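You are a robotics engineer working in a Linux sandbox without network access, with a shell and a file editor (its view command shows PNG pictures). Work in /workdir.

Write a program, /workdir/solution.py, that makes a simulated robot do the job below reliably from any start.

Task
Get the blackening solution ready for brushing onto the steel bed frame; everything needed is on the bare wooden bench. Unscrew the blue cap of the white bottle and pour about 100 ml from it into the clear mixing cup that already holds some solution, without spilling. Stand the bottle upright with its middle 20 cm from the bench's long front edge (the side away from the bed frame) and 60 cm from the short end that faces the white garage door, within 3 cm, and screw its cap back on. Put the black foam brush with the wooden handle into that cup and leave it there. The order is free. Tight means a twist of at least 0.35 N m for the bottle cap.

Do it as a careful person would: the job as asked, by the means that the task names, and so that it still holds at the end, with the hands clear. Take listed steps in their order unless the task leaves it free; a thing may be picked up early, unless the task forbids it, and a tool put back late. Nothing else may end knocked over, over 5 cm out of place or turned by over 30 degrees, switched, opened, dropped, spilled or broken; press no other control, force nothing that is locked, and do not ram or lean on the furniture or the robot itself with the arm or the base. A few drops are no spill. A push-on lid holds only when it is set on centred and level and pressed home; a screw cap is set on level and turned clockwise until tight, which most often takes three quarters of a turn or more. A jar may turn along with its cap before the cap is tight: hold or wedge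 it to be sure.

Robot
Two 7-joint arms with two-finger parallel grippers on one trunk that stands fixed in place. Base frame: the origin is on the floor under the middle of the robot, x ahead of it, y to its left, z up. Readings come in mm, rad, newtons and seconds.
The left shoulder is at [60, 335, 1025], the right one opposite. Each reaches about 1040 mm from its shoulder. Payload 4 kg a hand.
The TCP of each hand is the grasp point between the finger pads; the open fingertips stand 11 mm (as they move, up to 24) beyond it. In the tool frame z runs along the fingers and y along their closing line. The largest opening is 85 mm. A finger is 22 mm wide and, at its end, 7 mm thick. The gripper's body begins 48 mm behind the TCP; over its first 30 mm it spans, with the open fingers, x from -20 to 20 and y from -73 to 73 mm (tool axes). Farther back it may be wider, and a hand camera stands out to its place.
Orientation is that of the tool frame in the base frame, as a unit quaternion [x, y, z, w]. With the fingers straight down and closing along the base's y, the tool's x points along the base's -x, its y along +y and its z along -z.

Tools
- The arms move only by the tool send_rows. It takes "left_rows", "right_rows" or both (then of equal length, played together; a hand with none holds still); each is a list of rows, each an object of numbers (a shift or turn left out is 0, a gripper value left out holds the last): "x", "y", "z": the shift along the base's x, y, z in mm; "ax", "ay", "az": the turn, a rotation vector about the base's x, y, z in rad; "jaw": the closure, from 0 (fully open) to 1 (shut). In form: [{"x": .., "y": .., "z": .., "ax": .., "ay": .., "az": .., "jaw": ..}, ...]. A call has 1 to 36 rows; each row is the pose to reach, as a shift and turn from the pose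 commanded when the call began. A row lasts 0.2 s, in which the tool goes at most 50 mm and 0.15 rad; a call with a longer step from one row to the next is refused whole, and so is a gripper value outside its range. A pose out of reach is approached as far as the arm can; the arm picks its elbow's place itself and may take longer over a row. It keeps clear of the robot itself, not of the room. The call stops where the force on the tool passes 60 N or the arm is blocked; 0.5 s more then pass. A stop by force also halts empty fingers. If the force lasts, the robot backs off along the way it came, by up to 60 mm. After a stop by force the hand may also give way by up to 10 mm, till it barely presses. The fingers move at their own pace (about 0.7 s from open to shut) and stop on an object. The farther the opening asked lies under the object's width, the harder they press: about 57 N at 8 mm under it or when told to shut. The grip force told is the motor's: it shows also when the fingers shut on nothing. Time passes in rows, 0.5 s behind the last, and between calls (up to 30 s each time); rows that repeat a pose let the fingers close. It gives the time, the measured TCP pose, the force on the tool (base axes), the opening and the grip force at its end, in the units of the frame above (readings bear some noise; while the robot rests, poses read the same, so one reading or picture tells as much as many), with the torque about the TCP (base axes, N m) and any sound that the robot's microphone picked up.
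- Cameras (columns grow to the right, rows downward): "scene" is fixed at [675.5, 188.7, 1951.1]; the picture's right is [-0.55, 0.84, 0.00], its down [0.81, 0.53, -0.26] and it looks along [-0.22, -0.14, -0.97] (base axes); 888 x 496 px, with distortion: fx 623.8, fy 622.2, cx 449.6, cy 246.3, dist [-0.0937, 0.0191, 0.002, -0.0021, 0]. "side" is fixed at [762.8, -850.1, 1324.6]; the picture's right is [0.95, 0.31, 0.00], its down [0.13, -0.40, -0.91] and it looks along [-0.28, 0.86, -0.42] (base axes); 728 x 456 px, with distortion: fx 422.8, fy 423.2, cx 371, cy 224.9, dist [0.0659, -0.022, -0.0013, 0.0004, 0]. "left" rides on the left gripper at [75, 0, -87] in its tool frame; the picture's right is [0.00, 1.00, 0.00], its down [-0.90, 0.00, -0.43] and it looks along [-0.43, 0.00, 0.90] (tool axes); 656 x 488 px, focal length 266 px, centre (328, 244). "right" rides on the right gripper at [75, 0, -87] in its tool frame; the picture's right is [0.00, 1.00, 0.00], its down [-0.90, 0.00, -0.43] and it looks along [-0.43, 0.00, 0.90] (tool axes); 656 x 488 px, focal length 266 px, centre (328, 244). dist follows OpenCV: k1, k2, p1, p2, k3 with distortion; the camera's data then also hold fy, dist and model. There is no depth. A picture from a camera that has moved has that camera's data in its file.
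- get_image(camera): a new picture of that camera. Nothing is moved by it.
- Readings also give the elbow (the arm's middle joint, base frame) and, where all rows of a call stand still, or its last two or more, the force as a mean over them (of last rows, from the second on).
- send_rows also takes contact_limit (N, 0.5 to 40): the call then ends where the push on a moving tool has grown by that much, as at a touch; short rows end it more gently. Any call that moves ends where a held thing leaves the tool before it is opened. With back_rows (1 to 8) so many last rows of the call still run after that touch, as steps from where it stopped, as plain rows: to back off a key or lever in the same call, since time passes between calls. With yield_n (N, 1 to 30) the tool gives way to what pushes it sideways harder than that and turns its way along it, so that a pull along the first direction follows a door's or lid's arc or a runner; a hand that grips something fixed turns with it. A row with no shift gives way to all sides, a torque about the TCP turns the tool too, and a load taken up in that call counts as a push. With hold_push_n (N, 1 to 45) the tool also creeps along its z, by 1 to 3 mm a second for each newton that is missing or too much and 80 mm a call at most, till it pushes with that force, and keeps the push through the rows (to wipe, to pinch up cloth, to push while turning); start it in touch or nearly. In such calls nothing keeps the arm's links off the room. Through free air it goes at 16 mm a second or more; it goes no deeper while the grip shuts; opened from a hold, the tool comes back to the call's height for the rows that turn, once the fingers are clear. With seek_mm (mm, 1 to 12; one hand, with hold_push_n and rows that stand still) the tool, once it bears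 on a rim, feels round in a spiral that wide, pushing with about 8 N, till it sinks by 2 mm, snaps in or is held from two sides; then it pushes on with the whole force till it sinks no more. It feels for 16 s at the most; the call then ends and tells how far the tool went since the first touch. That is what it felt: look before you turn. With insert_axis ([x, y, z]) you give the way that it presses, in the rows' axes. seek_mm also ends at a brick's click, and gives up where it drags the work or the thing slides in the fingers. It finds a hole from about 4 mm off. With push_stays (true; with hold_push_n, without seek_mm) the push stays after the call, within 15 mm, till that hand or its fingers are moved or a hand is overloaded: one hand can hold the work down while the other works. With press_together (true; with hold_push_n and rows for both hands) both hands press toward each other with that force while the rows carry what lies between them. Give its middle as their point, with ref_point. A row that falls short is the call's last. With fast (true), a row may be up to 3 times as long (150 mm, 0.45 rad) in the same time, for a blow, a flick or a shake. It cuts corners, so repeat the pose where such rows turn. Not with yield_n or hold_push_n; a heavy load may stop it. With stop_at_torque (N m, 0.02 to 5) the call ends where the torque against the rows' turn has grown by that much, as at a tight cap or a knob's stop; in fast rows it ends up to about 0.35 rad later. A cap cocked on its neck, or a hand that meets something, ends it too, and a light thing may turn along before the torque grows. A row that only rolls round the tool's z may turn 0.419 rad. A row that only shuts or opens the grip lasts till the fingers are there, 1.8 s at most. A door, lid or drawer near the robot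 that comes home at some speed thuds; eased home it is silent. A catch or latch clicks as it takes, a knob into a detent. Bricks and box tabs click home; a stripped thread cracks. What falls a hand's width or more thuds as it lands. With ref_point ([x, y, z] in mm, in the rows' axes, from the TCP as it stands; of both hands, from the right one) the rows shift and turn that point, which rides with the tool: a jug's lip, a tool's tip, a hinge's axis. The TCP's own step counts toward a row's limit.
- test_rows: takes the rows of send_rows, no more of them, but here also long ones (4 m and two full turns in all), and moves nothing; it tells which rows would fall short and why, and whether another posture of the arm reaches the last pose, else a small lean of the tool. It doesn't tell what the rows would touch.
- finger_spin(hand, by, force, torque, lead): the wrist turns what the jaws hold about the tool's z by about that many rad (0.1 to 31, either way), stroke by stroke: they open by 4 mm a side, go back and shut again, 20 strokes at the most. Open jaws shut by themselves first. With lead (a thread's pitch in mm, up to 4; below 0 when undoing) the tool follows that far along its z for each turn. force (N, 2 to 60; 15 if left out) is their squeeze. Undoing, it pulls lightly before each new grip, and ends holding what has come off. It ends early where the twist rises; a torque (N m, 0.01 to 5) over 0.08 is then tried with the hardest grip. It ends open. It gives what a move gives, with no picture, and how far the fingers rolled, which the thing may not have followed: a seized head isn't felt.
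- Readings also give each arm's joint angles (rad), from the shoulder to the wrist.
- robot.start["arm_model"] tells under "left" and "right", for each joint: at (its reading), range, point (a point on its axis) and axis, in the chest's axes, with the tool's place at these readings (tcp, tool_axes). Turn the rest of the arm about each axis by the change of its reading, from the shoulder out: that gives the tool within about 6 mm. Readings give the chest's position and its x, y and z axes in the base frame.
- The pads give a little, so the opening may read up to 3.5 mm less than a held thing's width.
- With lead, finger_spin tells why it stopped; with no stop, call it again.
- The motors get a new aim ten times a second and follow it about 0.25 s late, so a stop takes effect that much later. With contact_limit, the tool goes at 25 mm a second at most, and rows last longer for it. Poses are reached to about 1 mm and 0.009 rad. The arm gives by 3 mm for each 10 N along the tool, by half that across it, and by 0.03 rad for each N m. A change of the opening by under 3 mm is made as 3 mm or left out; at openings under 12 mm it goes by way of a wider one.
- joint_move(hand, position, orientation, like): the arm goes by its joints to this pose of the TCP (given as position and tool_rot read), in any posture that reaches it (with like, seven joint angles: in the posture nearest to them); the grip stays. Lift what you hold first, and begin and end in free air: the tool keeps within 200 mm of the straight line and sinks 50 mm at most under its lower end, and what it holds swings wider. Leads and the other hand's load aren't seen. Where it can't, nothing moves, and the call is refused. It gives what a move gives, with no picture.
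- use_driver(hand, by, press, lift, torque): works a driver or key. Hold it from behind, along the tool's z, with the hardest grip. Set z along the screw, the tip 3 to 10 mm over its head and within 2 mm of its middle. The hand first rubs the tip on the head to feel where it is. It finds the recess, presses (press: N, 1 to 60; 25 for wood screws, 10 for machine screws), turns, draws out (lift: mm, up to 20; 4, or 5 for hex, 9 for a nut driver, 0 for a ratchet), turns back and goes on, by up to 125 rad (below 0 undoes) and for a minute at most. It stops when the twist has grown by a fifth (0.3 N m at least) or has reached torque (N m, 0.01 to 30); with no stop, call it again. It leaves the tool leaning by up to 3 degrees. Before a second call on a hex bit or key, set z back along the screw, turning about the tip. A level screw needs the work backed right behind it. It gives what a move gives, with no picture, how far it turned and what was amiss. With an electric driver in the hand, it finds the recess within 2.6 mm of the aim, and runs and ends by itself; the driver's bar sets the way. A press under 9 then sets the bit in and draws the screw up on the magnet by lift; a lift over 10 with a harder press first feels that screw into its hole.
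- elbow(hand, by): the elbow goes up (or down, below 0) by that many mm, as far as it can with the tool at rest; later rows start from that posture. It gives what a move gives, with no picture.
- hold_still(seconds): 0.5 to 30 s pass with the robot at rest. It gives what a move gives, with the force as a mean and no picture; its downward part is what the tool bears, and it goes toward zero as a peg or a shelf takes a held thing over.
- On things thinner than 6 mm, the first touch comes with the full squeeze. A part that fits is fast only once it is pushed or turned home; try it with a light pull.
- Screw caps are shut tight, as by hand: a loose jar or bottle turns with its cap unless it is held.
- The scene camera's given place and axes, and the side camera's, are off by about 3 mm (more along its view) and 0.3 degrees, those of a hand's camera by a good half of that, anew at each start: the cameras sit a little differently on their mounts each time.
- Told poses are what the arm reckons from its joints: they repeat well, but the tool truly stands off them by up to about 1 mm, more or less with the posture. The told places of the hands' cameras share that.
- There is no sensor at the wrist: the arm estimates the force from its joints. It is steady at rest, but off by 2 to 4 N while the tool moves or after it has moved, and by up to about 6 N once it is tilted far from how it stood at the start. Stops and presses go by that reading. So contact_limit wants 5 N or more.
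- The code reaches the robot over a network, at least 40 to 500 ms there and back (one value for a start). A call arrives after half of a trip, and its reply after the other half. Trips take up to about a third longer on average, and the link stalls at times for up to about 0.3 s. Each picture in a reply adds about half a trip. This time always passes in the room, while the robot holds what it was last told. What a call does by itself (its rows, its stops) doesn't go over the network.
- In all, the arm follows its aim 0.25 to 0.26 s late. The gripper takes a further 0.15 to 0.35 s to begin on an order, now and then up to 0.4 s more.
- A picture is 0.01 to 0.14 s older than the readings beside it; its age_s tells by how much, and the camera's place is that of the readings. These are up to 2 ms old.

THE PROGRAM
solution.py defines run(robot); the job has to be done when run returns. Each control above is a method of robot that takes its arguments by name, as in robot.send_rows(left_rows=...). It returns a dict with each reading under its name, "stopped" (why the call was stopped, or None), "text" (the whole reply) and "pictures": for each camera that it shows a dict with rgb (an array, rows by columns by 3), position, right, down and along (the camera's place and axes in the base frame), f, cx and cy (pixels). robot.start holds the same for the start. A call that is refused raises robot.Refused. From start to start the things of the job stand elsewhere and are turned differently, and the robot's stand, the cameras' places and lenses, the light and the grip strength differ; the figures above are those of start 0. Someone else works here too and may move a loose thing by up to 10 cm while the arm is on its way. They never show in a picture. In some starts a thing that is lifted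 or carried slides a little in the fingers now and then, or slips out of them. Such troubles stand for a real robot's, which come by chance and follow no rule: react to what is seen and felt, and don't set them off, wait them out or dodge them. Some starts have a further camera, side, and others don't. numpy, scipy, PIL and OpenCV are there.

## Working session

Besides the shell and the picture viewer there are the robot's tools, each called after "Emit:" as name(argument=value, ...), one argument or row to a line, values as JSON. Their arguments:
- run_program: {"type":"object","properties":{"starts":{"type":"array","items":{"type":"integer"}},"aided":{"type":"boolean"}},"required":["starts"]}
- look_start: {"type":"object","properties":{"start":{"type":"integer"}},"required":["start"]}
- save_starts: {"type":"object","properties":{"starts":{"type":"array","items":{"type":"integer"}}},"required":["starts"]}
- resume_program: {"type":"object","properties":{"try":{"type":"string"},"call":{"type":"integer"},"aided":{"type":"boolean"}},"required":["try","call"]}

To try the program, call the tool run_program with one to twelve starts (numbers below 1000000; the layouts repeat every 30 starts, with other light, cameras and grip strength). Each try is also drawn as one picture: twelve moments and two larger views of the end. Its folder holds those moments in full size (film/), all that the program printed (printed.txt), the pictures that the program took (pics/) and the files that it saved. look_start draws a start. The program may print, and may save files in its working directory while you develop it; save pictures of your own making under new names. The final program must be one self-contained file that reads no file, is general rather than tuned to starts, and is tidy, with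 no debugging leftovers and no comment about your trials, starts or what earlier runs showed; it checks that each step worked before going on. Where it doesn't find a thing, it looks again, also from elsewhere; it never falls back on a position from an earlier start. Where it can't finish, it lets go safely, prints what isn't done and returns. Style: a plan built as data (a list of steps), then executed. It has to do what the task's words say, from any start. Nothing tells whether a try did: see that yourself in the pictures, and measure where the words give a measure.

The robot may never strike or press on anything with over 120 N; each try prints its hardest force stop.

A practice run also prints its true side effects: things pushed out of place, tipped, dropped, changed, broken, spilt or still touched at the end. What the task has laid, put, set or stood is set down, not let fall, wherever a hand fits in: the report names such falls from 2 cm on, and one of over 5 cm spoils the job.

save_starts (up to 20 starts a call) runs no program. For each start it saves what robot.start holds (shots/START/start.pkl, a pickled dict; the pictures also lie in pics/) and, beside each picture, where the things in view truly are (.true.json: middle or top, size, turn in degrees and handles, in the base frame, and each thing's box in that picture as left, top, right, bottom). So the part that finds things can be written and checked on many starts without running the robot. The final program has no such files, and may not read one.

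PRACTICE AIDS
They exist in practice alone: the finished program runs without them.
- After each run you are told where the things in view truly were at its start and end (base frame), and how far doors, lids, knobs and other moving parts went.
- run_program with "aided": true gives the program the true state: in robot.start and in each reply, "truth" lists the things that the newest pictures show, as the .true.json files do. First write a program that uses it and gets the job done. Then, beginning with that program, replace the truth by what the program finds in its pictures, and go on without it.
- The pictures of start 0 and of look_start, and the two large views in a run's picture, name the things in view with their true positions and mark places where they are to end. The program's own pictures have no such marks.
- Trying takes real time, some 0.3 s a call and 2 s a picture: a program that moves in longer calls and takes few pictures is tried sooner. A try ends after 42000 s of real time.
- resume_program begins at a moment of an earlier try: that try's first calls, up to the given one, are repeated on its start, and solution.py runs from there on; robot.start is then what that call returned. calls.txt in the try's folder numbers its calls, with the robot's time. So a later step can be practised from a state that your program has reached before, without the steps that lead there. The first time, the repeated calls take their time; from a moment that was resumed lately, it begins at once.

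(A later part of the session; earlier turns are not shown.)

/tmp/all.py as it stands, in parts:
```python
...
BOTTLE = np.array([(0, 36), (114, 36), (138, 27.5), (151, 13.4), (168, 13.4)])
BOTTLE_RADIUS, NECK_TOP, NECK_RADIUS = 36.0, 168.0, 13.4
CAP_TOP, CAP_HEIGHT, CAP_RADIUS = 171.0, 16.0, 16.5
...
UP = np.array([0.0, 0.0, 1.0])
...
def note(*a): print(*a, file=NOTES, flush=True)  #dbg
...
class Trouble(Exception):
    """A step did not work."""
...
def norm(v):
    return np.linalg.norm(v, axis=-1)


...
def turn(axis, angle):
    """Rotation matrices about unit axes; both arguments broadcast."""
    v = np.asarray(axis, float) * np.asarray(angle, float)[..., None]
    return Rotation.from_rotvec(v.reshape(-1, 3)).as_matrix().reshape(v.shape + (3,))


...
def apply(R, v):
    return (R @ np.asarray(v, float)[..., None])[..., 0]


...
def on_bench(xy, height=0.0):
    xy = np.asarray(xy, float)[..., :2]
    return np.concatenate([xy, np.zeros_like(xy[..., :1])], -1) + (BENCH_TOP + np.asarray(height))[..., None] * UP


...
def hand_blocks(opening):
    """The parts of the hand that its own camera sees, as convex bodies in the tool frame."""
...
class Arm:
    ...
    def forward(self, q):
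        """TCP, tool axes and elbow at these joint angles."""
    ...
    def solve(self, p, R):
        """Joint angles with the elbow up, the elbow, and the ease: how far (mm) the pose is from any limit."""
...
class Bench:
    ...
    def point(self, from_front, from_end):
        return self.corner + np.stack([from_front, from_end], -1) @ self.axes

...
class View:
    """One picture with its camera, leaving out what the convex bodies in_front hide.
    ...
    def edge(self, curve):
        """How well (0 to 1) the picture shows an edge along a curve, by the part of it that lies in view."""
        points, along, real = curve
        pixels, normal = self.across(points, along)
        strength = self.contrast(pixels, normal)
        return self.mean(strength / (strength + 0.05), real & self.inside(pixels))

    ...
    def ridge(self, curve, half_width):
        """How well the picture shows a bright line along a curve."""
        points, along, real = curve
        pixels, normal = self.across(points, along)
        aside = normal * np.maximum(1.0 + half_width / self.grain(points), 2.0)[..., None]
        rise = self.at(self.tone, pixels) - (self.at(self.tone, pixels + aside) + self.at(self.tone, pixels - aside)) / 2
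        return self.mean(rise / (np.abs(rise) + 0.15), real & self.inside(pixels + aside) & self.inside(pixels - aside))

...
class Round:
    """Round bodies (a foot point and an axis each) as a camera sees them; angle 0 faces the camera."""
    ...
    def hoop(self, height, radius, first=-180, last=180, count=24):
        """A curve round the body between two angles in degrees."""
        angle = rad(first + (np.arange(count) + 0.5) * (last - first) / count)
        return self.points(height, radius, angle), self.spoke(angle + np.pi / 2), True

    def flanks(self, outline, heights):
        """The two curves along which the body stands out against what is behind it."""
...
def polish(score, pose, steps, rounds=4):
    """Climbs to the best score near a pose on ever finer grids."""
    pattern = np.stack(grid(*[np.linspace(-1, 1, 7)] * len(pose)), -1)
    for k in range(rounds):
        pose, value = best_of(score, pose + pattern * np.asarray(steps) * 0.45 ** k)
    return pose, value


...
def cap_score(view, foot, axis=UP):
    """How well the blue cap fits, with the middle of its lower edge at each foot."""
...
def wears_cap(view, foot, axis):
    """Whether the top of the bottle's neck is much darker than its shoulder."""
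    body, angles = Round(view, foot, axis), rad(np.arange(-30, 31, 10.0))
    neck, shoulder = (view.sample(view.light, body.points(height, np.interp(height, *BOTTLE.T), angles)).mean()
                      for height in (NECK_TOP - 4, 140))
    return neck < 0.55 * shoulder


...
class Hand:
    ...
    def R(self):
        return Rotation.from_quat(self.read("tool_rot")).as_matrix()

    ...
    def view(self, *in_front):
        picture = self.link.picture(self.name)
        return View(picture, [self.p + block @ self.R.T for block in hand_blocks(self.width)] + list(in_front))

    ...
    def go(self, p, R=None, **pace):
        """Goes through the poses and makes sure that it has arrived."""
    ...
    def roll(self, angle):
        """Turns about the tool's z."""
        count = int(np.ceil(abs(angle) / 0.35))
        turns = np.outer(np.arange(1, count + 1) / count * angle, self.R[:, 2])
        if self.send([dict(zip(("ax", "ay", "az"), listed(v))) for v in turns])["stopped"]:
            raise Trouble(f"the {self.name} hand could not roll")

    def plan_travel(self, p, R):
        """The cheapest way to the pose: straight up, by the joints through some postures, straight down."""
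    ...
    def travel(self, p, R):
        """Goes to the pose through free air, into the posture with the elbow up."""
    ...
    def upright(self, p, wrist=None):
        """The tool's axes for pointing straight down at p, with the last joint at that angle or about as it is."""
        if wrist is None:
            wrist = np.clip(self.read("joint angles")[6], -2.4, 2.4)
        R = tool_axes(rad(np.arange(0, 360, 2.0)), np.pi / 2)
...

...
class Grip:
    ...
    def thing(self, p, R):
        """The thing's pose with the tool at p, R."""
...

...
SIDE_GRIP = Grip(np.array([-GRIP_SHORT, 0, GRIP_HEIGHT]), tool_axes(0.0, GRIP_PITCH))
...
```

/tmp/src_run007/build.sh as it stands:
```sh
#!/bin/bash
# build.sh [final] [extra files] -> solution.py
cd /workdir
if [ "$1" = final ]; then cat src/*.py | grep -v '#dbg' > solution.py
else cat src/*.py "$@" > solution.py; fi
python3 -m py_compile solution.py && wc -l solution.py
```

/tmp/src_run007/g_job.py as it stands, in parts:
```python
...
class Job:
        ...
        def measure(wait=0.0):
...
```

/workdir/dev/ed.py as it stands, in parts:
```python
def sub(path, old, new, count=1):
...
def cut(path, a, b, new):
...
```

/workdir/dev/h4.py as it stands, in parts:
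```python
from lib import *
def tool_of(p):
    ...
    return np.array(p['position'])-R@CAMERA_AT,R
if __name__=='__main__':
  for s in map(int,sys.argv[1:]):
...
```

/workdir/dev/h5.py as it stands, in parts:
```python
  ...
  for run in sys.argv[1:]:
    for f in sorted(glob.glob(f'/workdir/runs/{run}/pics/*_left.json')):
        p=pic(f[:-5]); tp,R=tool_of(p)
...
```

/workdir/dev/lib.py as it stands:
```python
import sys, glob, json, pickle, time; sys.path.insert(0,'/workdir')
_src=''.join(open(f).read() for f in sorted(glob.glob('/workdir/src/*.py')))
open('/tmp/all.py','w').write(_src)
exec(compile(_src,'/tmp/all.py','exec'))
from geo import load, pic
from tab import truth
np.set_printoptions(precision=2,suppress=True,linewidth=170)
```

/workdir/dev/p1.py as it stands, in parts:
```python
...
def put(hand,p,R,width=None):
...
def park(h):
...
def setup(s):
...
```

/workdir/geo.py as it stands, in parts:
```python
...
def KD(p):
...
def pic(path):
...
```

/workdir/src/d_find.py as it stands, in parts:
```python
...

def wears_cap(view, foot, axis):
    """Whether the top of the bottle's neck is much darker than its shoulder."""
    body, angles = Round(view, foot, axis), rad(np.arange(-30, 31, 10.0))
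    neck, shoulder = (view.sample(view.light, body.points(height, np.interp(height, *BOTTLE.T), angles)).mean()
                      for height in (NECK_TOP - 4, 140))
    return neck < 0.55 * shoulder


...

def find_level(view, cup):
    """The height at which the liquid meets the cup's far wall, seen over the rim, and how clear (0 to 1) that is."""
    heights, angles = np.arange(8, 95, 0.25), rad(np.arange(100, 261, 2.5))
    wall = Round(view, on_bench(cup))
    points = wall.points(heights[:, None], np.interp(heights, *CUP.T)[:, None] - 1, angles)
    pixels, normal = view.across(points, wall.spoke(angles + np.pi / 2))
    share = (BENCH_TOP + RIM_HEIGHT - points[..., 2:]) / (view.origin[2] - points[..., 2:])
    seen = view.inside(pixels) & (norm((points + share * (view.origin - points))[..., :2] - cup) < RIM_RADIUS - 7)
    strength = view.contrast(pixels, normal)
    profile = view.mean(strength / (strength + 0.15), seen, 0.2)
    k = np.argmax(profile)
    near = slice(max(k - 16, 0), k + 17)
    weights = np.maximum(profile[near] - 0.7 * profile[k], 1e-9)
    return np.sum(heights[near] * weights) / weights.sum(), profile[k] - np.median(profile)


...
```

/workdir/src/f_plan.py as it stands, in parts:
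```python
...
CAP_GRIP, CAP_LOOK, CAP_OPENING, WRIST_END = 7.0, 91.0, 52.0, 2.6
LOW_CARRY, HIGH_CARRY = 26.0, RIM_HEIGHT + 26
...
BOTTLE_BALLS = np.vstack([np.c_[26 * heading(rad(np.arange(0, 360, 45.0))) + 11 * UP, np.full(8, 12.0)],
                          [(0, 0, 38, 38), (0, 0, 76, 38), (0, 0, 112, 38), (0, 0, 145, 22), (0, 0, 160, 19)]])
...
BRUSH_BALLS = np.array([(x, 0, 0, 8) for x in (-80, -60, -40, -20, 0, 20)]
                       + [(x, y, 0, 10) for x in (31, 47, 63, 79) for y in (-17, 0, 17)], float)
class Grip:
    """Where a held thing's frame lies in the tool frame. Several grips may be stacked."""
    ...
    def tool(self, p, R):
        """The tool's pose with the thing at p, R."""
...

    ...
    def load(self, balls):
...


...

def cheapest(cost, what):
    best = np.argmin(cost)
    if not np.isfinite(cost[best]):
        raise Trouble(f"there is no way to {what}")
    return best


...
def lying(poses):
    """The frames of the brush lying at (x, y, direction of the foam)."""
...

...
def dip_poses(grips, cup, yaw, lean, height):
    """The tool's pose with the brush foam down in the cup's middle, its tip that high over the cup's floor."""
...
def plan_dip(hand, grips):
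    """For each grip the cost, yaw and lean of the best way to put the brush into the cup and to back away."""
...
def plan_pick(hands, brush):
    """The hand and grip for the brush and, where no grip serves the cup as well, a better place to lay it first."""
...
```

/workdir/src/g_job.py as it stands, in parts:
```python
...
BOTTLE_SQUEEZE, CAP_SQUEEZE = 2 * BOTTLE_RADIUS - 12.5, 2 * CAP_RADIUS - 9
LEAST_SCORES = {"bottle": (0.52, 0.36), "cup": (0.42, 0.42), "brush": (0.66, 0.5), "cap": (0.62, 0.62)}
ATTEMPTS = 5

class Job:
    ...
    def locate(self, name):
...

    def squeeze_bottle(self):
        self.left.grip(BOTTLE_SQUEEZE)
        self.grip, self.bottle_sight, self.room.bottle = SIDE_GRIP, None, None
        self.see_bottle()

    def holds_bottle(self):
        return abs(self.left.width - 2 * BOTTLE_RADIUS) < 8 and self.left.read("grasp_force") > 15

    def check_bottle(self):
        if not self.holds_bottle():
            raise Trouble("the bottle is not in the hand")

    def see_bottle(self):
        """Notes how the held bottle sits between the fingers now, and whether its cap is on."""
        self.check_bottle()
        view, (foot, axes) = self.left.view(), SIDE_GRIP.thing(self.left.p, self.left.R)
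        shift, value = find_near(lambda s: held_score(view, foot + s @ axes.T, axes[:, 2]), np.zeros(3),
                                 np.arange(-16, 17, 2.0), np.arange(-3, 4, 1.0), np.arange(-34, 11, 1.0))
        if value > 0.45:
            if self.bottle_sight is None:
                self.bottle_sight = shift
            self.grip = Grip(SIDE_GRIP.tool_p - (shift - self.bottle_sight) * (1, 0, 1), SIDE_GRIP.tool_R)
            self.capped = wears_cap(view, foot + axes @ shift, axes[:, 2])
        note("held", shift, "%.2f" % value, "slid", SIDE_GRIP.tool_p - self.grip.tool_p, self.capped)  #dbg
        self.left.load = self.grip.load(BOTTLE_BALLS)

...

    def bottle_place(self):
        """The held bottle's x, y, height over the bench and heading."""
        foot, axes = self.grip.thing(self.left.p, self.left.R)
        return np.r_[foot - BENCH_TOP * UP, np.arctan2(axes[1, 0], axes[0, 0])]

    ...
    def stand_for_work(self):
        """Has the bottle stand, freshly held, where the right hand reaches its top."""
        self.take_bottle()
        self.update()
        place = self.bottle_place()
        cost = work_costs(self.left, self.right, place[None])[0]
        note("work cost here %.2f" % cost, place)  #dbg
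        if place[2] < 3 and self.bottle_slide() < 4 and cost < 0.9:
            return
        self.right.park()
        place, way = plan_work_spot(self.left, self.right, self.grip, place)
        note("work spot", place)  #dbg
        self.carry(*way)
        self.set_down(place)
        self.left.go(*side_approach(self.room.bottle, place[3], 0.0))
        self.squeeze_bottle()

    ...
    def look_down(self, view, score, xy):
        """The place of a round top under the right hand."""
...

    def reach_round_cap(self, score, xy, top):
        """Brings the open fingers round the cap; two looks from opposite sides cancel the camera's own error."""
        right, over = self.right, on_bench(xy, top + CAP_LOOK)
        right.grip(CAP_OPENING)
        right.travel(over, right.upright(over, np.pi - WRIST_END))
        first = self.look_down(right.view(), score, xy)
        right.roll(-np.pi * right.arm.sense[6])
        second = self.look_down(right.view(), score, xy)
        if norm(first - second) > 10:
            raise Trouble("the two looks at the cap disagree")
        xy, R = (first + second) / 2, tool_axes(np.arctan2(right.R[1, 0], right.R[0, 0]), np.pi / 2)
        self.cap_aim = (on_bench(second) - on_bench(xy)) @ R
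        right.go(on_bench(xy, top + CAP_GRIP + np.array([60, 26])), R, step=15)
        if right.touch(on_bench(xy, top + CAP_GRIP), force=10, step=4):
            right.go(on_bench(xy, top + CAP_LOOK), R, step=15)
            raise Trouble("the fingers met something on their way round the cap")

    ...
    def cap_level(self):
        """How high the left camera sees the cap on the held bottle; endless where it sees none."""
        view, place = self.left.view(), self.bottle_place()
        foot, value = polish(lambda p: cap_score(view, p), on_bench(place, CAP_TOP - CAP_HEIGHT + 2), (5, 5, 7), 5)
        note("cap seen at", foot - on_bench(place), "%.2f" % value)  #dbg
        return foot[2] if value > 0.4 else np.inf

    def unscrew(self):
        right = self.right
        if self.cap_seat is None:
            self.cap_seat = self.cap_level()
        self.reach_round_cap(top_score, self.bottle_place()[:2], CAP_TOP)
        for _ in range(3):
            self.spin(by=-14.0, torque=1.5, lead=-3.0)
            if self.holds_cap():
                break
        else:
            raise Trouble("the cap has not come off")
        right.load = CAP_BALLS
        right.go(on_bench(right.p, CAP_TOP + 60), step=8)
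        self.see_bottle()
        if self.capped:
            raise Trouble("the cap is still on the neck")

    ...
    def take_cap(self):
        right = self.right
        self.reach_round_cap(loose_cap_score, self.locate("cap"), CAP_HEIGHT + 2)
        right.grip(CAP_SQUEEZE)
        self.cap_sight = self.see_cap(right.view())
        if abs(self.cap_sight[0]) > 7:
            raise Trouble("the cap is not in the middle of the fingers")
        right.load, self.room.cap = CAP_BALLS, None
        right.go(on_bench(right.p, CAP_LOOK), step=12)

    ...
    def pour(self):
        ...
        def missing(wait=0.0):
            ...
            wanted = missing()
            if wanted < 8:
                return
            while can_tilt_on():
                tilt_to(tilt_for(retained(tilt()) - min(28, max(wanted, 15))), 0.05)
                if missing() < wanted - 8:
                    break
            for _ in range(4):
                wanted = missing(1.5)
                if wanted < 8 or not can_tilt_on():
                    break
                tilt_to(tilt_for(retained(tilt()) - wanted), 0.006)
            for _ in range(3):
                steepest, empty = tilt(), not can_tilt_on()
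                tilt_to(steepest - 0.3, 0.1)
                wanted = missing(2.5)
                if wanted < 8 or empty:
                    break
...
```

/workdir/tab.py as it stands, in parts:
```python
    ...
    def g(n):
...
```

```bash
cd /workdir/dev && cat > h6.py <<'EOF'
from lib import *
from h4 import tool_of
def held_score(view, foot, axis):
    body = Round(view, foot, axis)
    mouth = body.hoop(NECK_TOP, NECK_RADIUS - 0.6)
    neck = 0.5*view.ridge(mouth, 0.6) + 0.35*view.edge(mouth) + 0.4*view.edge(body.flanks(BOTTLE, np.linspace(154, 166, 5)))
    top = np.maximum(neck, cap_score(view, foot + (CAP_TOP - CAP_HEIGHT) * axis, axis))
    return 0.55 * view.edge(body.flanks(BOTTLE, np.linspace(96, 153, 26))) + 0.45 * top
def pose(S,foot,axes,H=160):
    ax=apply(axes@turn((0,1,0),S[...,3]/100),UP)
    return foot+H*axes[:,2]+S[...,:3]@axes.T-H*ax, ax
def cem(score,mean,spread,seed=0,n=2500,it=7):
    rnd=np.random.default_rng(seed); P=mean+rnd.uniform(-1,1,(4*n,len(mean)))*spread; V=score(P)
    for k in range(it):
        top=np.argsort(V)[-max(200>>k,5):]; P,V=P[top],V[top]
        Q=P[rnd.integers(len(P),size=n)]+rnd.normal(size=(n,len(mean)))*np.array([2,1,1.5,6])*0.7**k
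        P,V=np.vstack([P,Q]),np.r_[V,score(Q)]
    return P[np.argmax(V)],V.max()
if __name__=='__main__':
  for run in sys.argv[1:]:
    for f in sorted(glob.glob(f'/workdir/runs/{run}/pics/*_left.json')):
        p=pic(f[:-5]); tp,R=tool_of(p)
        v=View(p,[tp+b@R.T for b in hand_blocks(68.5)])
        if abs(tp[2]-1155)<30 or tp[2]>1165: continue
        foot,axes=SIDE_GRIP.thing(tp,R); t=time.time(); out=[]
        for seed in (0,1):
            shift, value = cem(lambda s: held_score(v, *pose(s,foot,axes)), np.array([0,0,-8,0.]), np.array([26,3,20,35]),seed); out+=[shift,'%.2f'%value]
        if value<0.45: continue
        ft,ax=pose(shift,foot,axes); g=(ft+83*ax-foot-83*axes[:,2])@axes
        print(run,f[-13:-10],'z %.0f'%tp[2],*out,'grip',g[::2],wears_cap(v,ft,ax),'%.1fs'%((time.time()-t)/2))
EOF
(python3 h6.py 008_start0 007_start7 > /tmp/a.txt 2>&1 & python3 h6.py 008_start8 008_start1 > /tmp/b.txt 2>&1; wait; cat /tmp/a.txt /tmp/b.txt | cut -c1-150 | head -150)
```

```text
008_start0 014 z 884 [ 33.58  -0.5    1.82 -42.93] 0.54 [34.01  0.05  5.75  2.27] 0.50 grip [32.26  5.77] True 1.0s
008_start0 018 z 883 [-0.26  1.87  2.41  3.32] 0.74 [-0.33  1.86  2.44  3.23] 0.74 grip [-2.82  2.48] True 1.0s
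008_start0 020 z 883 [-0.31  1.85  2.43  3.25] 0.74 [-0.31  1.87  2.44  3.12] 0.74 grip [-2.71  2.48] True 1.1s
008_start0 033 z 883 [-1.58  1.86  2.65 -0.61] 0.67 [-1.55  1.88  2.64 -0.52] 0.67 grip [-1.14  2.64] False 1.0s
008_start0 047 z 883 [-1.26  1.87  2.61 -0.05] 0.71 [-1.33  1.87  2.59  0.19] 0.71 grip [-1.47  2.59] False 1.0s
008_start0 053 z 1032 [-3.41  1.91 -0.02 -2.29] 0.68 [-3.44  1.95 -0.02 -2.42] 0.68 grip [-1.58  0.  ] False 1.0s
008_start0 057 z 1035 [-3.84  1.88  0.24 -4.1 ] 0.74 [-3.84  1.88  0.22 -3.97] 0.74 grip [-0.79  0.28] False 1.0s
008_start0 060 z 992 [-3.67  1.76  0.02 -2.48] 0.70 [-3.59  1.74 -0.   -2.7 ] 0.70 grip [-1.51  0.03] False 1.0s
008_start0 089 z 987 [-12.     1.62  -5.38  -8.37] 0.58 [-11.88   1.66  -5.4   -8.33] 0.58 grip [-5.47 -5.13] False 1.0s
008_start0 094 z 996 [-12.63   1.71  -5.36  -6.92] 0.68 [-12.7    1.71  -5.33  -6.97] 0.68 grip [-7.33 -5.14] False 1.0s
008_start0 098 z 1000 [-17.46   1.68  -8.64 -14.23] 0.63 [-17.46   1.65  -8.66 -14.19] 0.63 grip [-6.57 -7.88] False 1.0s
008_start0 107 z 1000 [-17.04   1.7   -8.81 -13.45] 0.62 [-17.06   1.73  -8.78 -13.35] 0.62 grip [-6.81 -8.1 ] False 1.0s
008_start0 111 z 1042 [-18.1    1.91  -8.65 -11.04] 0.68 [-18.02   1.95  -8.66 -11.1 ] 0.68 grip [-9.5  -8.18] False 1.0s
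008_start0 117 z 1037 [-17.54   1.95  -9.03 -14.58] 0.62 [-17.6    1.99  -9.03 -14.66] 0.62 grip [-6.35 -8.21] False 1.1s
008_start0 124 z 879 [23.11  2.38  6.66  1.1 ] 0.65 [22.95  2.39  6.66  1.04] 0.65 grip [22.15  6.67] False 1.1s
008_start0 148 z 879 [22.27  2.   10.79 -3.12] 0.68 [22.41  2.03 10.8  -3.13] 0.68 grip [24.82 10.84] False 1.1s
008_start0 151 z 879 [  3.89   1.95   4.54 -34.27] 0.51 [  3.83   1.94   4.56 -34.35] 0.51 grip [29.76  9.06] False 1.1s
008_start0 152 z 879 [  4.09   2.05   4.19 -33.93] 0.51 [  4.21   2.05   4.17 -33.8 ] 0.51 grip [29.74  8.52] False 1.1s
008_start0 165 z 879 [21.15  2.38  7.52  0.26] 0.66 [21.11  2.35  7.49  0.2 ] 0.66 grip [20.96  7.49] False 1.1s
008_start0 189 z 879 [23.31  2.53 12.66 -5.17] 0.68 [23.35  2.55 12.65 -5.16] 0.68 grip [27.32 12.75] False 1.0s
008_start0 192 z 879 [23.08  2.16 11.94 -4.33] 0.57 [23.1   2.18 11.99 -4.07] 0.57 grip [26.23 12.05] True 1.0s
008_start0 198 z 879 [29.56  2.2  10.22 -2.18] 0.62 [29.64  2.24 10.22 -2.18] 0.62 grip [31.31 10.24] True 1.0s
008_start0 211 z 884 [ 31.49  -0.06   0.33 -51.95] 0.57 [ 31.34  -0.08   0.33 -52.13] 0.57 grip [69.69 10.56] False 1.0s
008_start0 215 z 883 [0.11 1.99 2.32 3.07] 0.68 [0.14 2.   2.33 3.23] 0.68 grip [-2.35  2.37] True 1.0s
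008_start0 228 z 883 [-0.89  1.93  2.73 -1.16] 0.68 [-0.82  1.92  2.74 -0.98] 0.68 grip [-0.07  2.74] False 1.0s
008_start0 259 z 883 [-1.11  1.99  2.78 -1.85] 0.68 [-1.19  1.98  2.77 -2.03] 0.68 grip [0.37 2.79] False 1.1s
008_start0 263 z 883 [4.13 1.75 5.82 3.2 ] 0.62 [4.11 1.75 5.82 2.74] 0.62 grip [2.   5.85] True 1.0s
008_start0 268 z 883 [0.45 2.05 2.22 3.65] 0.70 [0.41 2.05 2.25 3.48] 0.70 grip [-2.27  2.3 ] True 1.0s
008_start0 271 z 883 [0.6  2.06 2.21 3.94] 0.70 [0.52 2.06 2.22 3.81] 0.70 grip [-2.41  2.28] True 1.0s
008_start0 275 z 909 [-2.19  1.98  2.47  1.23] 0.69 [-2.27  2.    2.43  1.2 ] 0.69 grip [-3.19  2.43] True 1.1s
007_start7 013 z 884 [ 35.35  -1.12  -0.06 -35.31] 0.64 [ 31.44  -0.9   -0.88 -46.84] 0.62 grip [66.2   7.42] True 1.0s
007_start7 017 z 884 [-1.08 -1.86 -0.11  3.42] 0.71 [-1.05 -1.87 -0.15  3.75] 0.71 grip [-3.94 -0.1 ] True 1.0s
007_start7 018 z 884 [-1.08 -1.85 -0.12  3.45] 0.72 [-1.06 -1.87 -0.11  3.57] 0.72 grip [-3.81 -0.06] True 1.1s
007_start7 041 z 1031 [-3.33 -2.18 -2.33 -0.44] 0.67 [-3.57 -2.18 -2.32 -0.53] 0.67 grip [-3.16 -2.32] False 1.0s
007_start7 071 z 967 [-7.15 -2.14 -5.65 -3.08] 0.63 [-7.04 -2.13 -5.64 -2.83] 0.63 grip [-4.86 -5.61] False 1.0s
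007_start7 075 z 967 [-6.66 -2.03 -5.74 -2.91] 0.64 [-6.71 -1.99 -5.75 -2.87] 0.63 grip [-4.49 -5.72] False 1.0s
007_start7 079 z 969 [-6.77 -2.1  -5.69 -2.88] 0.62 [-6.65 -2.06 -5.69 -2.81] 0.62 grip [-4.48 -5.66] False 1.0s
007_start7 084 z 970 [-6.67 -2.03 -5.76 -2.76] 0.64 [-6.54 -2.04 -5.76 -2.81] 0.64 grip [-4.38 -5.72] False 1.1s
007_start7 087 z 1031 [-6.18 -2.17 -5.8  -2.64] 0.68 [-6.15 -2.17 -5.8  -2.73] 0.68 grip [-4.04 -5.77] False 1.1s
007_start7 094 z 1030 [-6.58 -2.08 -5.76 -2.39] 0.79 [-6.67 -2.07 -5.74 -2.3 ] 0.79 grip [-4.89 -5.72] False 1.1s
007_start7 101 z 883 [-0.74 -2.18  0.58  0.02] 0.76 [-0.68 -2.19  0.58 -0.03] 0.76 grip [-0.65  0.58] False 1.0s
007_start7 110 z 883 [-1.56 -2.16  0.85 -2.64] 0.66 [-1.51 -2.18  0.85 -2.68] 0.66 grip [0.56 0.87] False 1.0s
007_start7 113 z 883 [ 6.45 -2.34  2.88  6.36] 0.64 [ 6.38 -2.34  2.92  6.16] 0.64 grip [1.65 3.07] True 1.1s
007_start7 118 z 883 [-0.27 -2.25  1.7  -3.2 ] 0.72 [-0.23 -2.25  1.67 -3.02] 0.71 grip [2.1  1.71] True 1.1s
007_start7 123 z 902 [ 0.4  -2.14  0.64  2.21] 0.73 [ 0.55 -2.15  0.59  2.38] 0.72 grip [-1.28  0.61] True 1.1s
007_start7 128 z 884 [ -7.15   2.71  11.27 -33.87] 0.43 [34.34 -4.28  5.63  3.15] 0.47 grip [31.91  5.67] True 1.0s
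008_start8 014 z 884 [33.75 -0.32  2.85  5.3 ] 0.53 [ 36.88  -1.1   -1.6  -38.31] 0.55 grip [65.66  3.98] True 1.0s
008_start8 018 z 883 [ 1.83  0.11 -0.06  2.33] 0.72 [ 1.79  0.13 -0.03  2.23] 0.72 grip [ 0.07 -0.02] True 1.0s
008_start8 023 z 909 [ 1.95  0.11 -0.17  2.87] 0.69 [ 1.86  0.11 -0.18  3.23] 0.68 grip [-0.63 -0.14] True 1.0s
008_start8 030 z 883 [ 3.04 -0.07 -0.57  2.69] 0.69 [ 3.01 -0.07 -0.61  3.04] 0.69 grip [ 0.67 -0.57] True 1.0s
008_start8 031 z 883 [ 3.04 -0.1  -0.55  2.35] 0.70 [ 3.03 -0.08 -0.57  2.91] 0.70 grip [ 0.79 -0.54] True 1.1s
008_start8 045 z 883 [ 2.25 -0.   -0.5   0.4 ] 0.72 [ 2.16  0.   -0.48  0.45] 0.72 grip [ 1.82 -0.48] False 1.1s
008_start8 058 z 883 [ 2.01 -0.02 -0.45  0.38] 0.74 [ 2.2  -0.01 -0.46  0.35] 0.74 grip [ 1.93 -0.46] False 1.1s
008_start8 064 z 1033 [ 0.59  0.07 -1.53 -1.43] 0.71 [ 0.59  0.07 -1.53 -1.55] 0.71 grip [ 1.78 -1.52] False 1.1s
008_start8 070 z 1033 [ 0.43  0.06 -1.5  -1.49] 0.71 [ 0.35  0.07 -1.48 -1.51] 0.71 grip [ 1.51 -1.47] False 1.1s
008_start8 074 z 992 [ 0.65  0.32 -1.39 -0.66] 0.69 [ 0.21  0.25 -1.42 -1.86] 0.69 grip [ 1.64 -1.41] False 1.1s
008_start8 097 z 990 [ 0.32  0.12 -1.24 -1.15] 0.64 [ 0.45  0.1  -1.26 -1.01] 0.65 grip [ 1.23 -1.26] False 1.1s
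008_start8 102 z 983 [ 0.49  0.21 -1.37 -1.44] 0.63 [ 0.57  0.23 -1.36 -1.45] 0.63 grip [ 1.68 -1.35] False 1.1s
008_start8 107 z 969 [-0.17  0.12 -1.25 -1.43] 0.65 [-0.32  0.11 -1.23 -1.49] 0.65 grip [ 0.82 -1.22] False 1.1s
008_start8 111 z 994 [ 1.74  0.36 -1.45 -1.04] 0.64 [ 1.84  0.41 -1.46 -0.92] 0.65 grip [ 2.55 -1.46] False 1.0s
008_start8 116 z 1033 [ 0.05  0.18 -1.43 -1.63] 0.71 [-0.02  0.19 -1.41 -1.67] 0.71 grip [ 1.26 -1.4 ] False 1.0s
008_start8 125 z 1033 [ 0.15  0.18 -1.48 -1.08] 0.76 [ 0.21  0.16 -1.5  -1.16] 0.76 grip [ 1.11 -1.5 ] False 1.0s
008_start8 132 z 885 [ 5.31  0.14 -1.35  1.29] 0.67 [ 5.26  0.18 -1.35  1.34] 0.67 grip [ 4.23 -1.34] False 1.0s
008_start8 156 z 884 [ 4.93  0.2  -1.31 -0.8 ] 0.64 [ 5.01  0.17 -1.33 -0.8 ] 0.64 grip [ 5.63 -1.33] False 1.1s
008_start8 159 z 884 [ 4.15 -2.5   6.22  0.28] 0.62 [ 4.08 -2.51  6.22  0.11] 0.62 grip [3.99 6.22] True 1.1s
008_start8 164 z 884 [ 6.4   0.33 -1.56  2.45] 0.68 [ 6.27  0.33 -1.48  2.15] 0.68 grip [ 4.61 -1.46] True 1.1s
008_start8 167 z 884 [ 6.18  0.31 -1.45  2.08] 0.68 [ 6.26  0.32 -1.48  2.41] 0.68 grip [ 4.4  -1.46] True 1.1s
008_start8 171 z 908 [ 5.81  0.32 -1.4   3.4 ] 0.70 [ 5.95  0.34 -1.41  3.49] 0.70 grip [ 3.27 -1.36] True 1.1s
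008_start8 176 z 881 [ 26.02  -2.67  12.26 -42.07] 0.49 [ 24.72  -2.71  12.01 -39.47] 0.47 grip [54.32 17.93] True 1.0s
008_start1 012 z 883 [  1.17  -1.65   4.62 -22.72] 0.49 [  1.28  -1.66   4.63 -22.69] 0.49 grip [18.6  6.6] False 1.1s
008_start1 014 z 883 [33.7   0.33  6.37  1.53] 0.62 [31.85  0.23  6.37  1.62] 0.61 grip [30.6   6.38] True 1.1s
008_start1 018 z 884 [1.69 0.18 1.98 2.68] 0.72 [1.66 0.18 1.99 2.78] 0.72 grip [-0.48  2.02] True 1.1s
008_start1 022 z 909 [ 1.12  0.17  3.02 -2.66] 0.74 [ 0.96  0.18  3.04 -2.65] 0.74 grip [3.   3.07] True 1.0s
008_start1 030 z 883 [2.01 0.11 2.65 3.71] 0.74 [2.05 0.1  2.63 4.  ] 0.74 grip [-1.03  2.69] True 1.0s
008_start1 031 z 883 [ 1.7   0.21  3.5  -1.05] 0.74 [2.22 0.08 2.61 3.78] 0.74 grip [-0.69  2.66] True 1.0s
008_start1 045 z 883 [1.77 0.07 2.7  0.1 ] 0.77 [ 1.64  0.04  2.69 -0.05] 0.77 grip [1.68 2.69] False 1.0s
008_start1 059 z 883 [1.89 0.13 2.66 0.24] 0.80 [1.86 0.1  2.66 0.2 ] 0.80 grip [1.7  2.66] False 1.0s
008_start1 065 z 1032 [ 2.27 -0.01  2.68  0.  ] 0.71 [2.17 0.03 2.69 0.08] 0.71 grip [2.1  2.69] False 1.0s
008_start1 071 z 1032 [2.23 0.01 2.67 0.17] 0.71 [2.26 0.01 2.68 0.19] 0.71 grip [2.11 2.68] False 1.0s
008_start1 075 z 990 [2.   0.18 2.71 0.08] 0.69 [ 2.03  0.16  2.75 -0.11] 0.69 grip [2.12 2.75] False 1.0s
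008_start1 098 z 984 [2.09 0.03 3.01 0.09] 0.69 [ 1.77  0.05  3.01 -0.31] 0.69 grip [2.01 3.01] False 1.1s
008_start1 103 z 970 [ 2.04  0.04  2.98 -0.04] 0.68 [2.13 0.05 2.99 0.11] 0.68 grip [2.05 2.99] False 1.1s
008_start1 107 z 970 [1.82 0.08 2.86 0.95] 0.68 [1.94 0.09 2.85 1.04] 0.68 grip [1.14 2.85] False 1.0s
008_start1 112 z 992 [2.6  0.2  2.96 0.22] 0.70 [2.57 0.18 2.96 0.31] 0.70 grip [2.34 2.96] False 1.0s
008_start1 116 z 1032 [2.24 0.03 2.69 0.25] 0.70 [2.07 0.05 2.71 0.14] 0.70 grip [1.96 2.71] False 1.0s
008_start1 125 z 1032 [2.26 0.12 2.69 0.14] 0.77 [2.07 0.11 2.69 0.09] 0.77 grip [2.   2.69] False 1.1s
008_start1 132 z 883 [1.79 0.18 2.45 0.27] 0.77 [1.74 0.16 2.48 0.41] 0.77 grip [1.43 2.48] False 1.1s
008_start1 156 z 883 [ 1.43  0.08  2.67 -2.03] 0.67 [ 1.26  0.11  2.67 -1.91] 0.67 grip [2.73 2.68] False 1.1s
008_start1 159 z 883 [ 4.96 -0.15  7.99 -7.47] 0.69 [ 4.92 -0.18  8.03 -7.53] 0.69 grip [10.71  8.25] True 1.0s
008_start1 164 z 883 [ 1.85  0.24  3.82 -2.79] 0.75 [ 1.98  0.24  3.84 -2.7 ] 0.75 grip [4.05 3.87] True 1.0s
008_start1 167 z 883 [ 2.    0.26  3.83 -2.82] 0.75 [ 2.01  0.26  3.85 -2.84] 0.75 grip [4.19 3.88] True 1.1s
008_start1 171 z 908 [2.51 0.16 2.97 1.1 ] 0.72 [2.65 0.2  2.83 2.06] 0.72 grip [1.07 2.85] True 1.1s
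```

```bash
cd /workdir
cp -r src /tmp/src_run008; cd dev && python3 - <<'EOF'
from ed import *
# vision
cut('d_find.py','def held_score','def wears_cap','''def held_score(view, foot, axis):
    """How well the bottle's shoulder and top fit, with or without the cap, for the camera of the hand that holds it."""
    body = Round(view, foot, axis)
    mouth = body.hoop(NECK_TOP, NECK_RADIUS - 0.6)
    neck = (0.5 * view.ridge(mouth, 0.6) + 0.35 * view.edge(mouth)
            + 0.4 * view.edge(body.flanks(BOTTLE, np.linspace(154, 166, 5))))
    top = np.maximum(neck, cap_score(view, foot + (CAP_TOP - CAP_HEIGHT) * axis, axis))
    return 0.55 * view.edge(body.flanks(BOTTLE, np.linspace(96, 153, 26))) + 0.45 * top


''')
sub('d_find.py','def find_level(','''def find_within(score, low, high, steps):
    """The best pose between two bounds, by ever closer samples round the best ones so far, and its score."""
    random = np.random.default_rng(0)
    poses = random.uniform(low, high, (8000, len(low)))
    values = score(poses)
    for k in range(6):
        best = np.argsort(values)[-(200 >> k):]
        near = random.choice(poses[best], 2000) + random.normal(0, np.multiply(steps, 0.7 ** k), (2000, len(low)))
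        poses, values = np.vstack([poses[best], near]), np.append(values[best], score(near))
    return poses[np.argmax(values)], values.max()


def find_level(''')
sub('f_plan.py','''def cheapest(''','''def slid(slide):
    """The foot and axes of a bottle whose mouth has gone forward, aside and up, and that leans forward, by so much."""
    axes = turn((0, 1, 0), slide[..., 3])
    return slide[..., :3] + NECK_TOP * (UP - axes[..., 2]), axes


def cheapest(''')
cut('g_job.py','    def squeeze_bottle','    def holds_bottle','''    def squeeze_bottle(self):
        """Closes the fingers on the middle of the bottle that stands between them."""
        left = self.left
        slide, self.capped = self.sight_bottle()
        if abs(slide[0]) > 5:
            left.go(left.p + slide[0] * SIDE_GRIP.thing(left.p, left.R)[1][:, 0], step=10)
        left.grip(BOTTLE_SQUEEZE)
        self.grip, left.load, self.room.bottle = SIDE_GRIP, SIDE_GRIP.load(BOTTLE_BALLS), None
        self.check_bottle()
        self.bottle_sight, self.capped = self.sight_bottle()

''')
cut('g_job.py','    def see_bottle','    def bottle_place','''    def sight_bottle(self):
        """How the left camera sees the bottle, from where it belongs between the fingers, and whether its cap is on."""
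        view, (origin, frame) = self.left.view(), SIDE_GRIP.thing(self.left.p, self.left.R)

        def pose(slide):
            foot, axes = slid(slide)
            return origin + foot @ frame.T, axes[..., 2] @ frame.T

        slide, value = find_within(lambda s: held_score(view, *pose(s)), (-28, -3, -30, -0.3), (24, 3, 10, 0.25), (2, 1, 1.5, 0.06))
        note("held", slide, "%.2f" % value, wears_cap(view, *pose(slide)), self.left.width)  #dbg
        if value < 0.45:
            raise Trouble("the bottle is not to be seen between the fingers")
        return slide, wears_cap(view, *pose(slide))

    def see_bottle(self):
        """Notes whether the standing bottle's cap is on, or how the lifted bottle sits between the fingers now."""
        self.check_bottle()
        slide, capped = self.sight_bottle()
        if self.bottle_place()[2] < 3:
            self.capped = capped
        else:
            foot, axes = slid((slide - self.bottle_sight * (1, 1, 1, 0)) * (1, 0, 1, abs(slide[3]) > 0.045))
            self.grip = Grip((SIDE_GRIP.tool_p - foot) @ axes, axes.T @ SIDE_GRIP.tool_R)
            self.left.load = self.grip.load(BOTTLE_BALLS)

    def bottle_slide(self):
        """How far the pads have moved on the bottle."""
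        return norm(self.grip.tool_p - SIDE_GRIP.tool_p)

''')
sub('g_job.py','if place[2] < 3 and self.bottle_slide() < 4 and cost < 0.9:','if place[2] < 3 and self.grip is SIDE_GRIP and cost < 0.9:')
sub('g_job.py','''        foot, value = polish(lambda p: cap_score(view, p), on_bench(place, CAP_TOP - CAP_HEIGHT + 2), (5, 5, 7), 5)
''','''        seat = on_bench(place, CAP_TOP - CAP_HEIGHT)
        foot, value = find_within(lambda p: cap_score(view, p), seat - (8, 8, 6), seat + (8, 8, 12), (1.5, 1.5, 1))
''')
sub('g_job.py','''    def reach_round_cap(self, score, xy, top):
        """Brings the open fingers round the cap; two looks from opposite sides cancel the camera's own error."""
        right, over = self.right, on_bench(xy, top + CAP_LOOK)
        right.grip(CAP_OPENING)
        right.travel(over, right.upright(over, np.pi - WRIST_END))
        first = self.look_down(right.view(), score, xy)
        right.roll(-np.pi * right.arm.sense[6])
''','''    def reach_round_cap(self, score, xy, top, wrist):
        """Brings the open fingers round the cap; two looks from opposite sides cancel the camera's own error."""
        right, over, half_turn = self.right, on_bench(xy, top + CAP_LOOK), np.copysign(np.pi, wrist)
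        right.grip(CAP_OPENING)
        right.travel(over, right.upright(over, wrist - half_turn))
        first = self.look_down(right.view(), score, xy)
        right.roll(half_turn * right.arm.sense[6])
''')
sub('g_job.py','self.reach_round_cap(top_score, self.bottle_place()[:2], CAP_TOP)','self.reach_round_cap(top_score, self.bottle_place()[:2], CAP_TOP, -WRIST_END)')
sub('g_job.py','self.reach_round_cap(loose_cap_score, self.locate("cap"), CAP_HEIGHT + 2)','self.reach_round_cap(loose_cap_score, self.locate("cap"), CAP_HEIGHT + 2, WRIST_END)')
sub('g_job.py','''                wanted = missing(1.5)
''','''                wanted = missing(1.5) + RUNNING_EXCESS
''')
sub('g_job.py','ATTEMPTS = 5','RUNNING_EXCESS = 10.0    # by so many millilitres the level looks too high while the stream runs\nATTEMPTS = 8')
EOF
cd .. && src/build.sh && cd dev && cat > p5.py <<'EOF'
# where does the brush go on its way to the cup?
from p1 import *
for s in map(int,sys.argv[1:]):
    job=setup(s); L,Rr=job.hands; room=job.room; park(Rr); park(L); room.bottle=room.bench.point(200.,600.)
    for _ in range(2):
        hand,grip,stop=plan_pick(job.hands,room.brush)
        if stop is None: break
        room.brush=stop
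    p,R=grip.tool(*lying(room.brush)); put(hand,p+40*UP,R,11); hand.load=grip.load(BRUSH_BALLS); b0=room.bench.measure(room.brush); room.brush=None
    c,yaw,lean=(v[0] for v in plan_dip(hand,grip[None])); p,R=dip_poses(grip,room.cup,yaw,lean,HIGH_CARRY)
    cost,rise,lift,post=hand.plan_travel(p,R); q0=hand.arm.solve(hand.p+rise*UP,hand.R)[0]; Q=np.vstack([q0,post])
    path=np.vstack([np.linspace(a,b,20) for a,b in zip(Q[:-1],Q[1:])]); tp,tR,_=hand.arm.forward(path); m=grip.thing(tp,tR)[0]; f=room.bench.measure(m)
    print(s,hand.name,'cost %.1f rise %d lift %d'%(cost,rise,lift),'brush %d cup %d'%(b0[0],room.bench.measure(room.cup)[0]),'front min %d max %d'%(f[:,0].min(),f[:,0].max()),'height max %d'%(m[:,2].max()-800),'rad %.1f'%np.abs(np.diff(Q,axis=0)).max(1).sum(),flush=True)
EOF
(python3 p5.py $(seq 0 14) > /tmp/a.txt 2>&1 & python3 p5.py $(seq 15 29) > /tmp/b.txt 2>&1; wait; cat /tmp/a.txt /tmp/b.txt)
```

```text
1991 solution.py
0 right cost 1.1 rise 180 lift 110 brush 154 cup 110 front min 109 max 200 height max 512 rad 3.4
1 right cost 0.9 rise 260 lift 50 brush 148 cup 150 front min 147 max 313 height max 401 rad 2.7
2 right cost 1.3 rise 110 lift 50 brush 196 cup 89 front min -78 max 197 height max 448 rad 4.3
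3 right cost 1.2 rise 110 lift 180 brush 163 cup 128 front min 127 max 314 height max 508 rad 2.8
4 right cost 0.9 rise 110 lift 110 brush 172 cup 140 front min 128 max 263 height max 359 rad 3.0
5 right cost 1.0 rise 180 lift 50 brush 115 cup 206 front min 115 max 387 height max 408 rad 3.2
6 right cost 1.2 rise 260 lift 50 brush 56 cup 131 front min 56 max 383 height max 425 rad 3.9
7 right cost 1.1 rise 180 lift 180 brush 186 cup 48 front min 48 max 354 height max 423 rad 3.2
8 right cost 0.8 rise 50 lift 50 brush 130 cup 75 front min 74 max 321 height max 405 rad 2.5
9 right cost 1.2 rise 110 lift 110 brush 125 cup 134 front min 125 max 285 height max 629 rad 3.3
10 right cost 1.0 rise 110 lift 50 brush 163 cup 145 front min -67 max 213 height max 420 rad 5.5
11 right cost 1.1 rise 260 lift 110 brush 149 cup 164 front min 149 max 274 height max 381 rad 3.1
12 right cost 0.8 rise 180 lift 50 brush 127 cup 132 front min 127 max 203 height max 368 rad 2.1
13 right cost 1.0 rise 260 lift 50 brush 150 cup 101 front min 100 max 380 height max 413 rad 3.2
14 right cost 1.0 rise 260 lift 50 brush 161 cup 109 front min 108 max 389 height max 398 rad 3.0
15 right cost 0.8 rise 180 lift 50 brush 79 cup 68 front min 12 max 88 height max 378 rad 2.8
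16 right cost 1.1 rise 260 lift 50 brush 141 cup 62 front min 61 max 320 height max 459 rad 4.0
17 right cost 0.9 rise 110 lift 50 brush 114 cup 181 front min 113 max 419 height max 500 rad 2.9
18 right cost 1.0 rise 260 lift 50 brush 123 cup 64 front min 64 max 397 height max 376 rad 3.2
19 right cost 1.1 rise 260 lift 50 brush 68 cup 145 front min 68 max 450 height max 434 rad 3.5
20 right cost 1.0 rise 260 lift 50 brush 103 cup 55 front min 54 max 182 height max 370 rad 2.8
21 right cost 1.0 rise 260 lift 50 brush 120 cup 110 front min 109 max 342 height max 432 rad 2.9
22 right cost 1.0 rise 260 lift 110 brush 38 cup 178 front min 38 max 246 height max 415 rad 2.6
23 left cost 0.9 rise 180 lift 50 brush 80 cup 158 front min 79 max 395 height max 318 rad 3.1
24 right cost 1.2 rise 260 lift 110 brush 85 cup 45 front min 45 max 258 height max 424 rad 3.1
25 right cost 1.1 rise 180 lift 50 brush 167 cup 94 front min 93 max 364 height max 564 rad 4.1
26 right cost 1.1 rise 180 lift 50 brush 106 cup 168 front min 105 max 306 height max 739 rad 4.3
27 right cost 1.0 rise 180 lift 110 brush 134 cup 38 front min 37 max 165 height max 442 rad 2.7
28 right cost 1.6 rise 0 lift 110 brush 203 cup 192 front min 133 max 248 height max 350 rad 2.6
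29 right cost 1.0 rise 260 lift 110 brush 32 cup 165 front min 32 max 236 height max 425 rad 2.6
```

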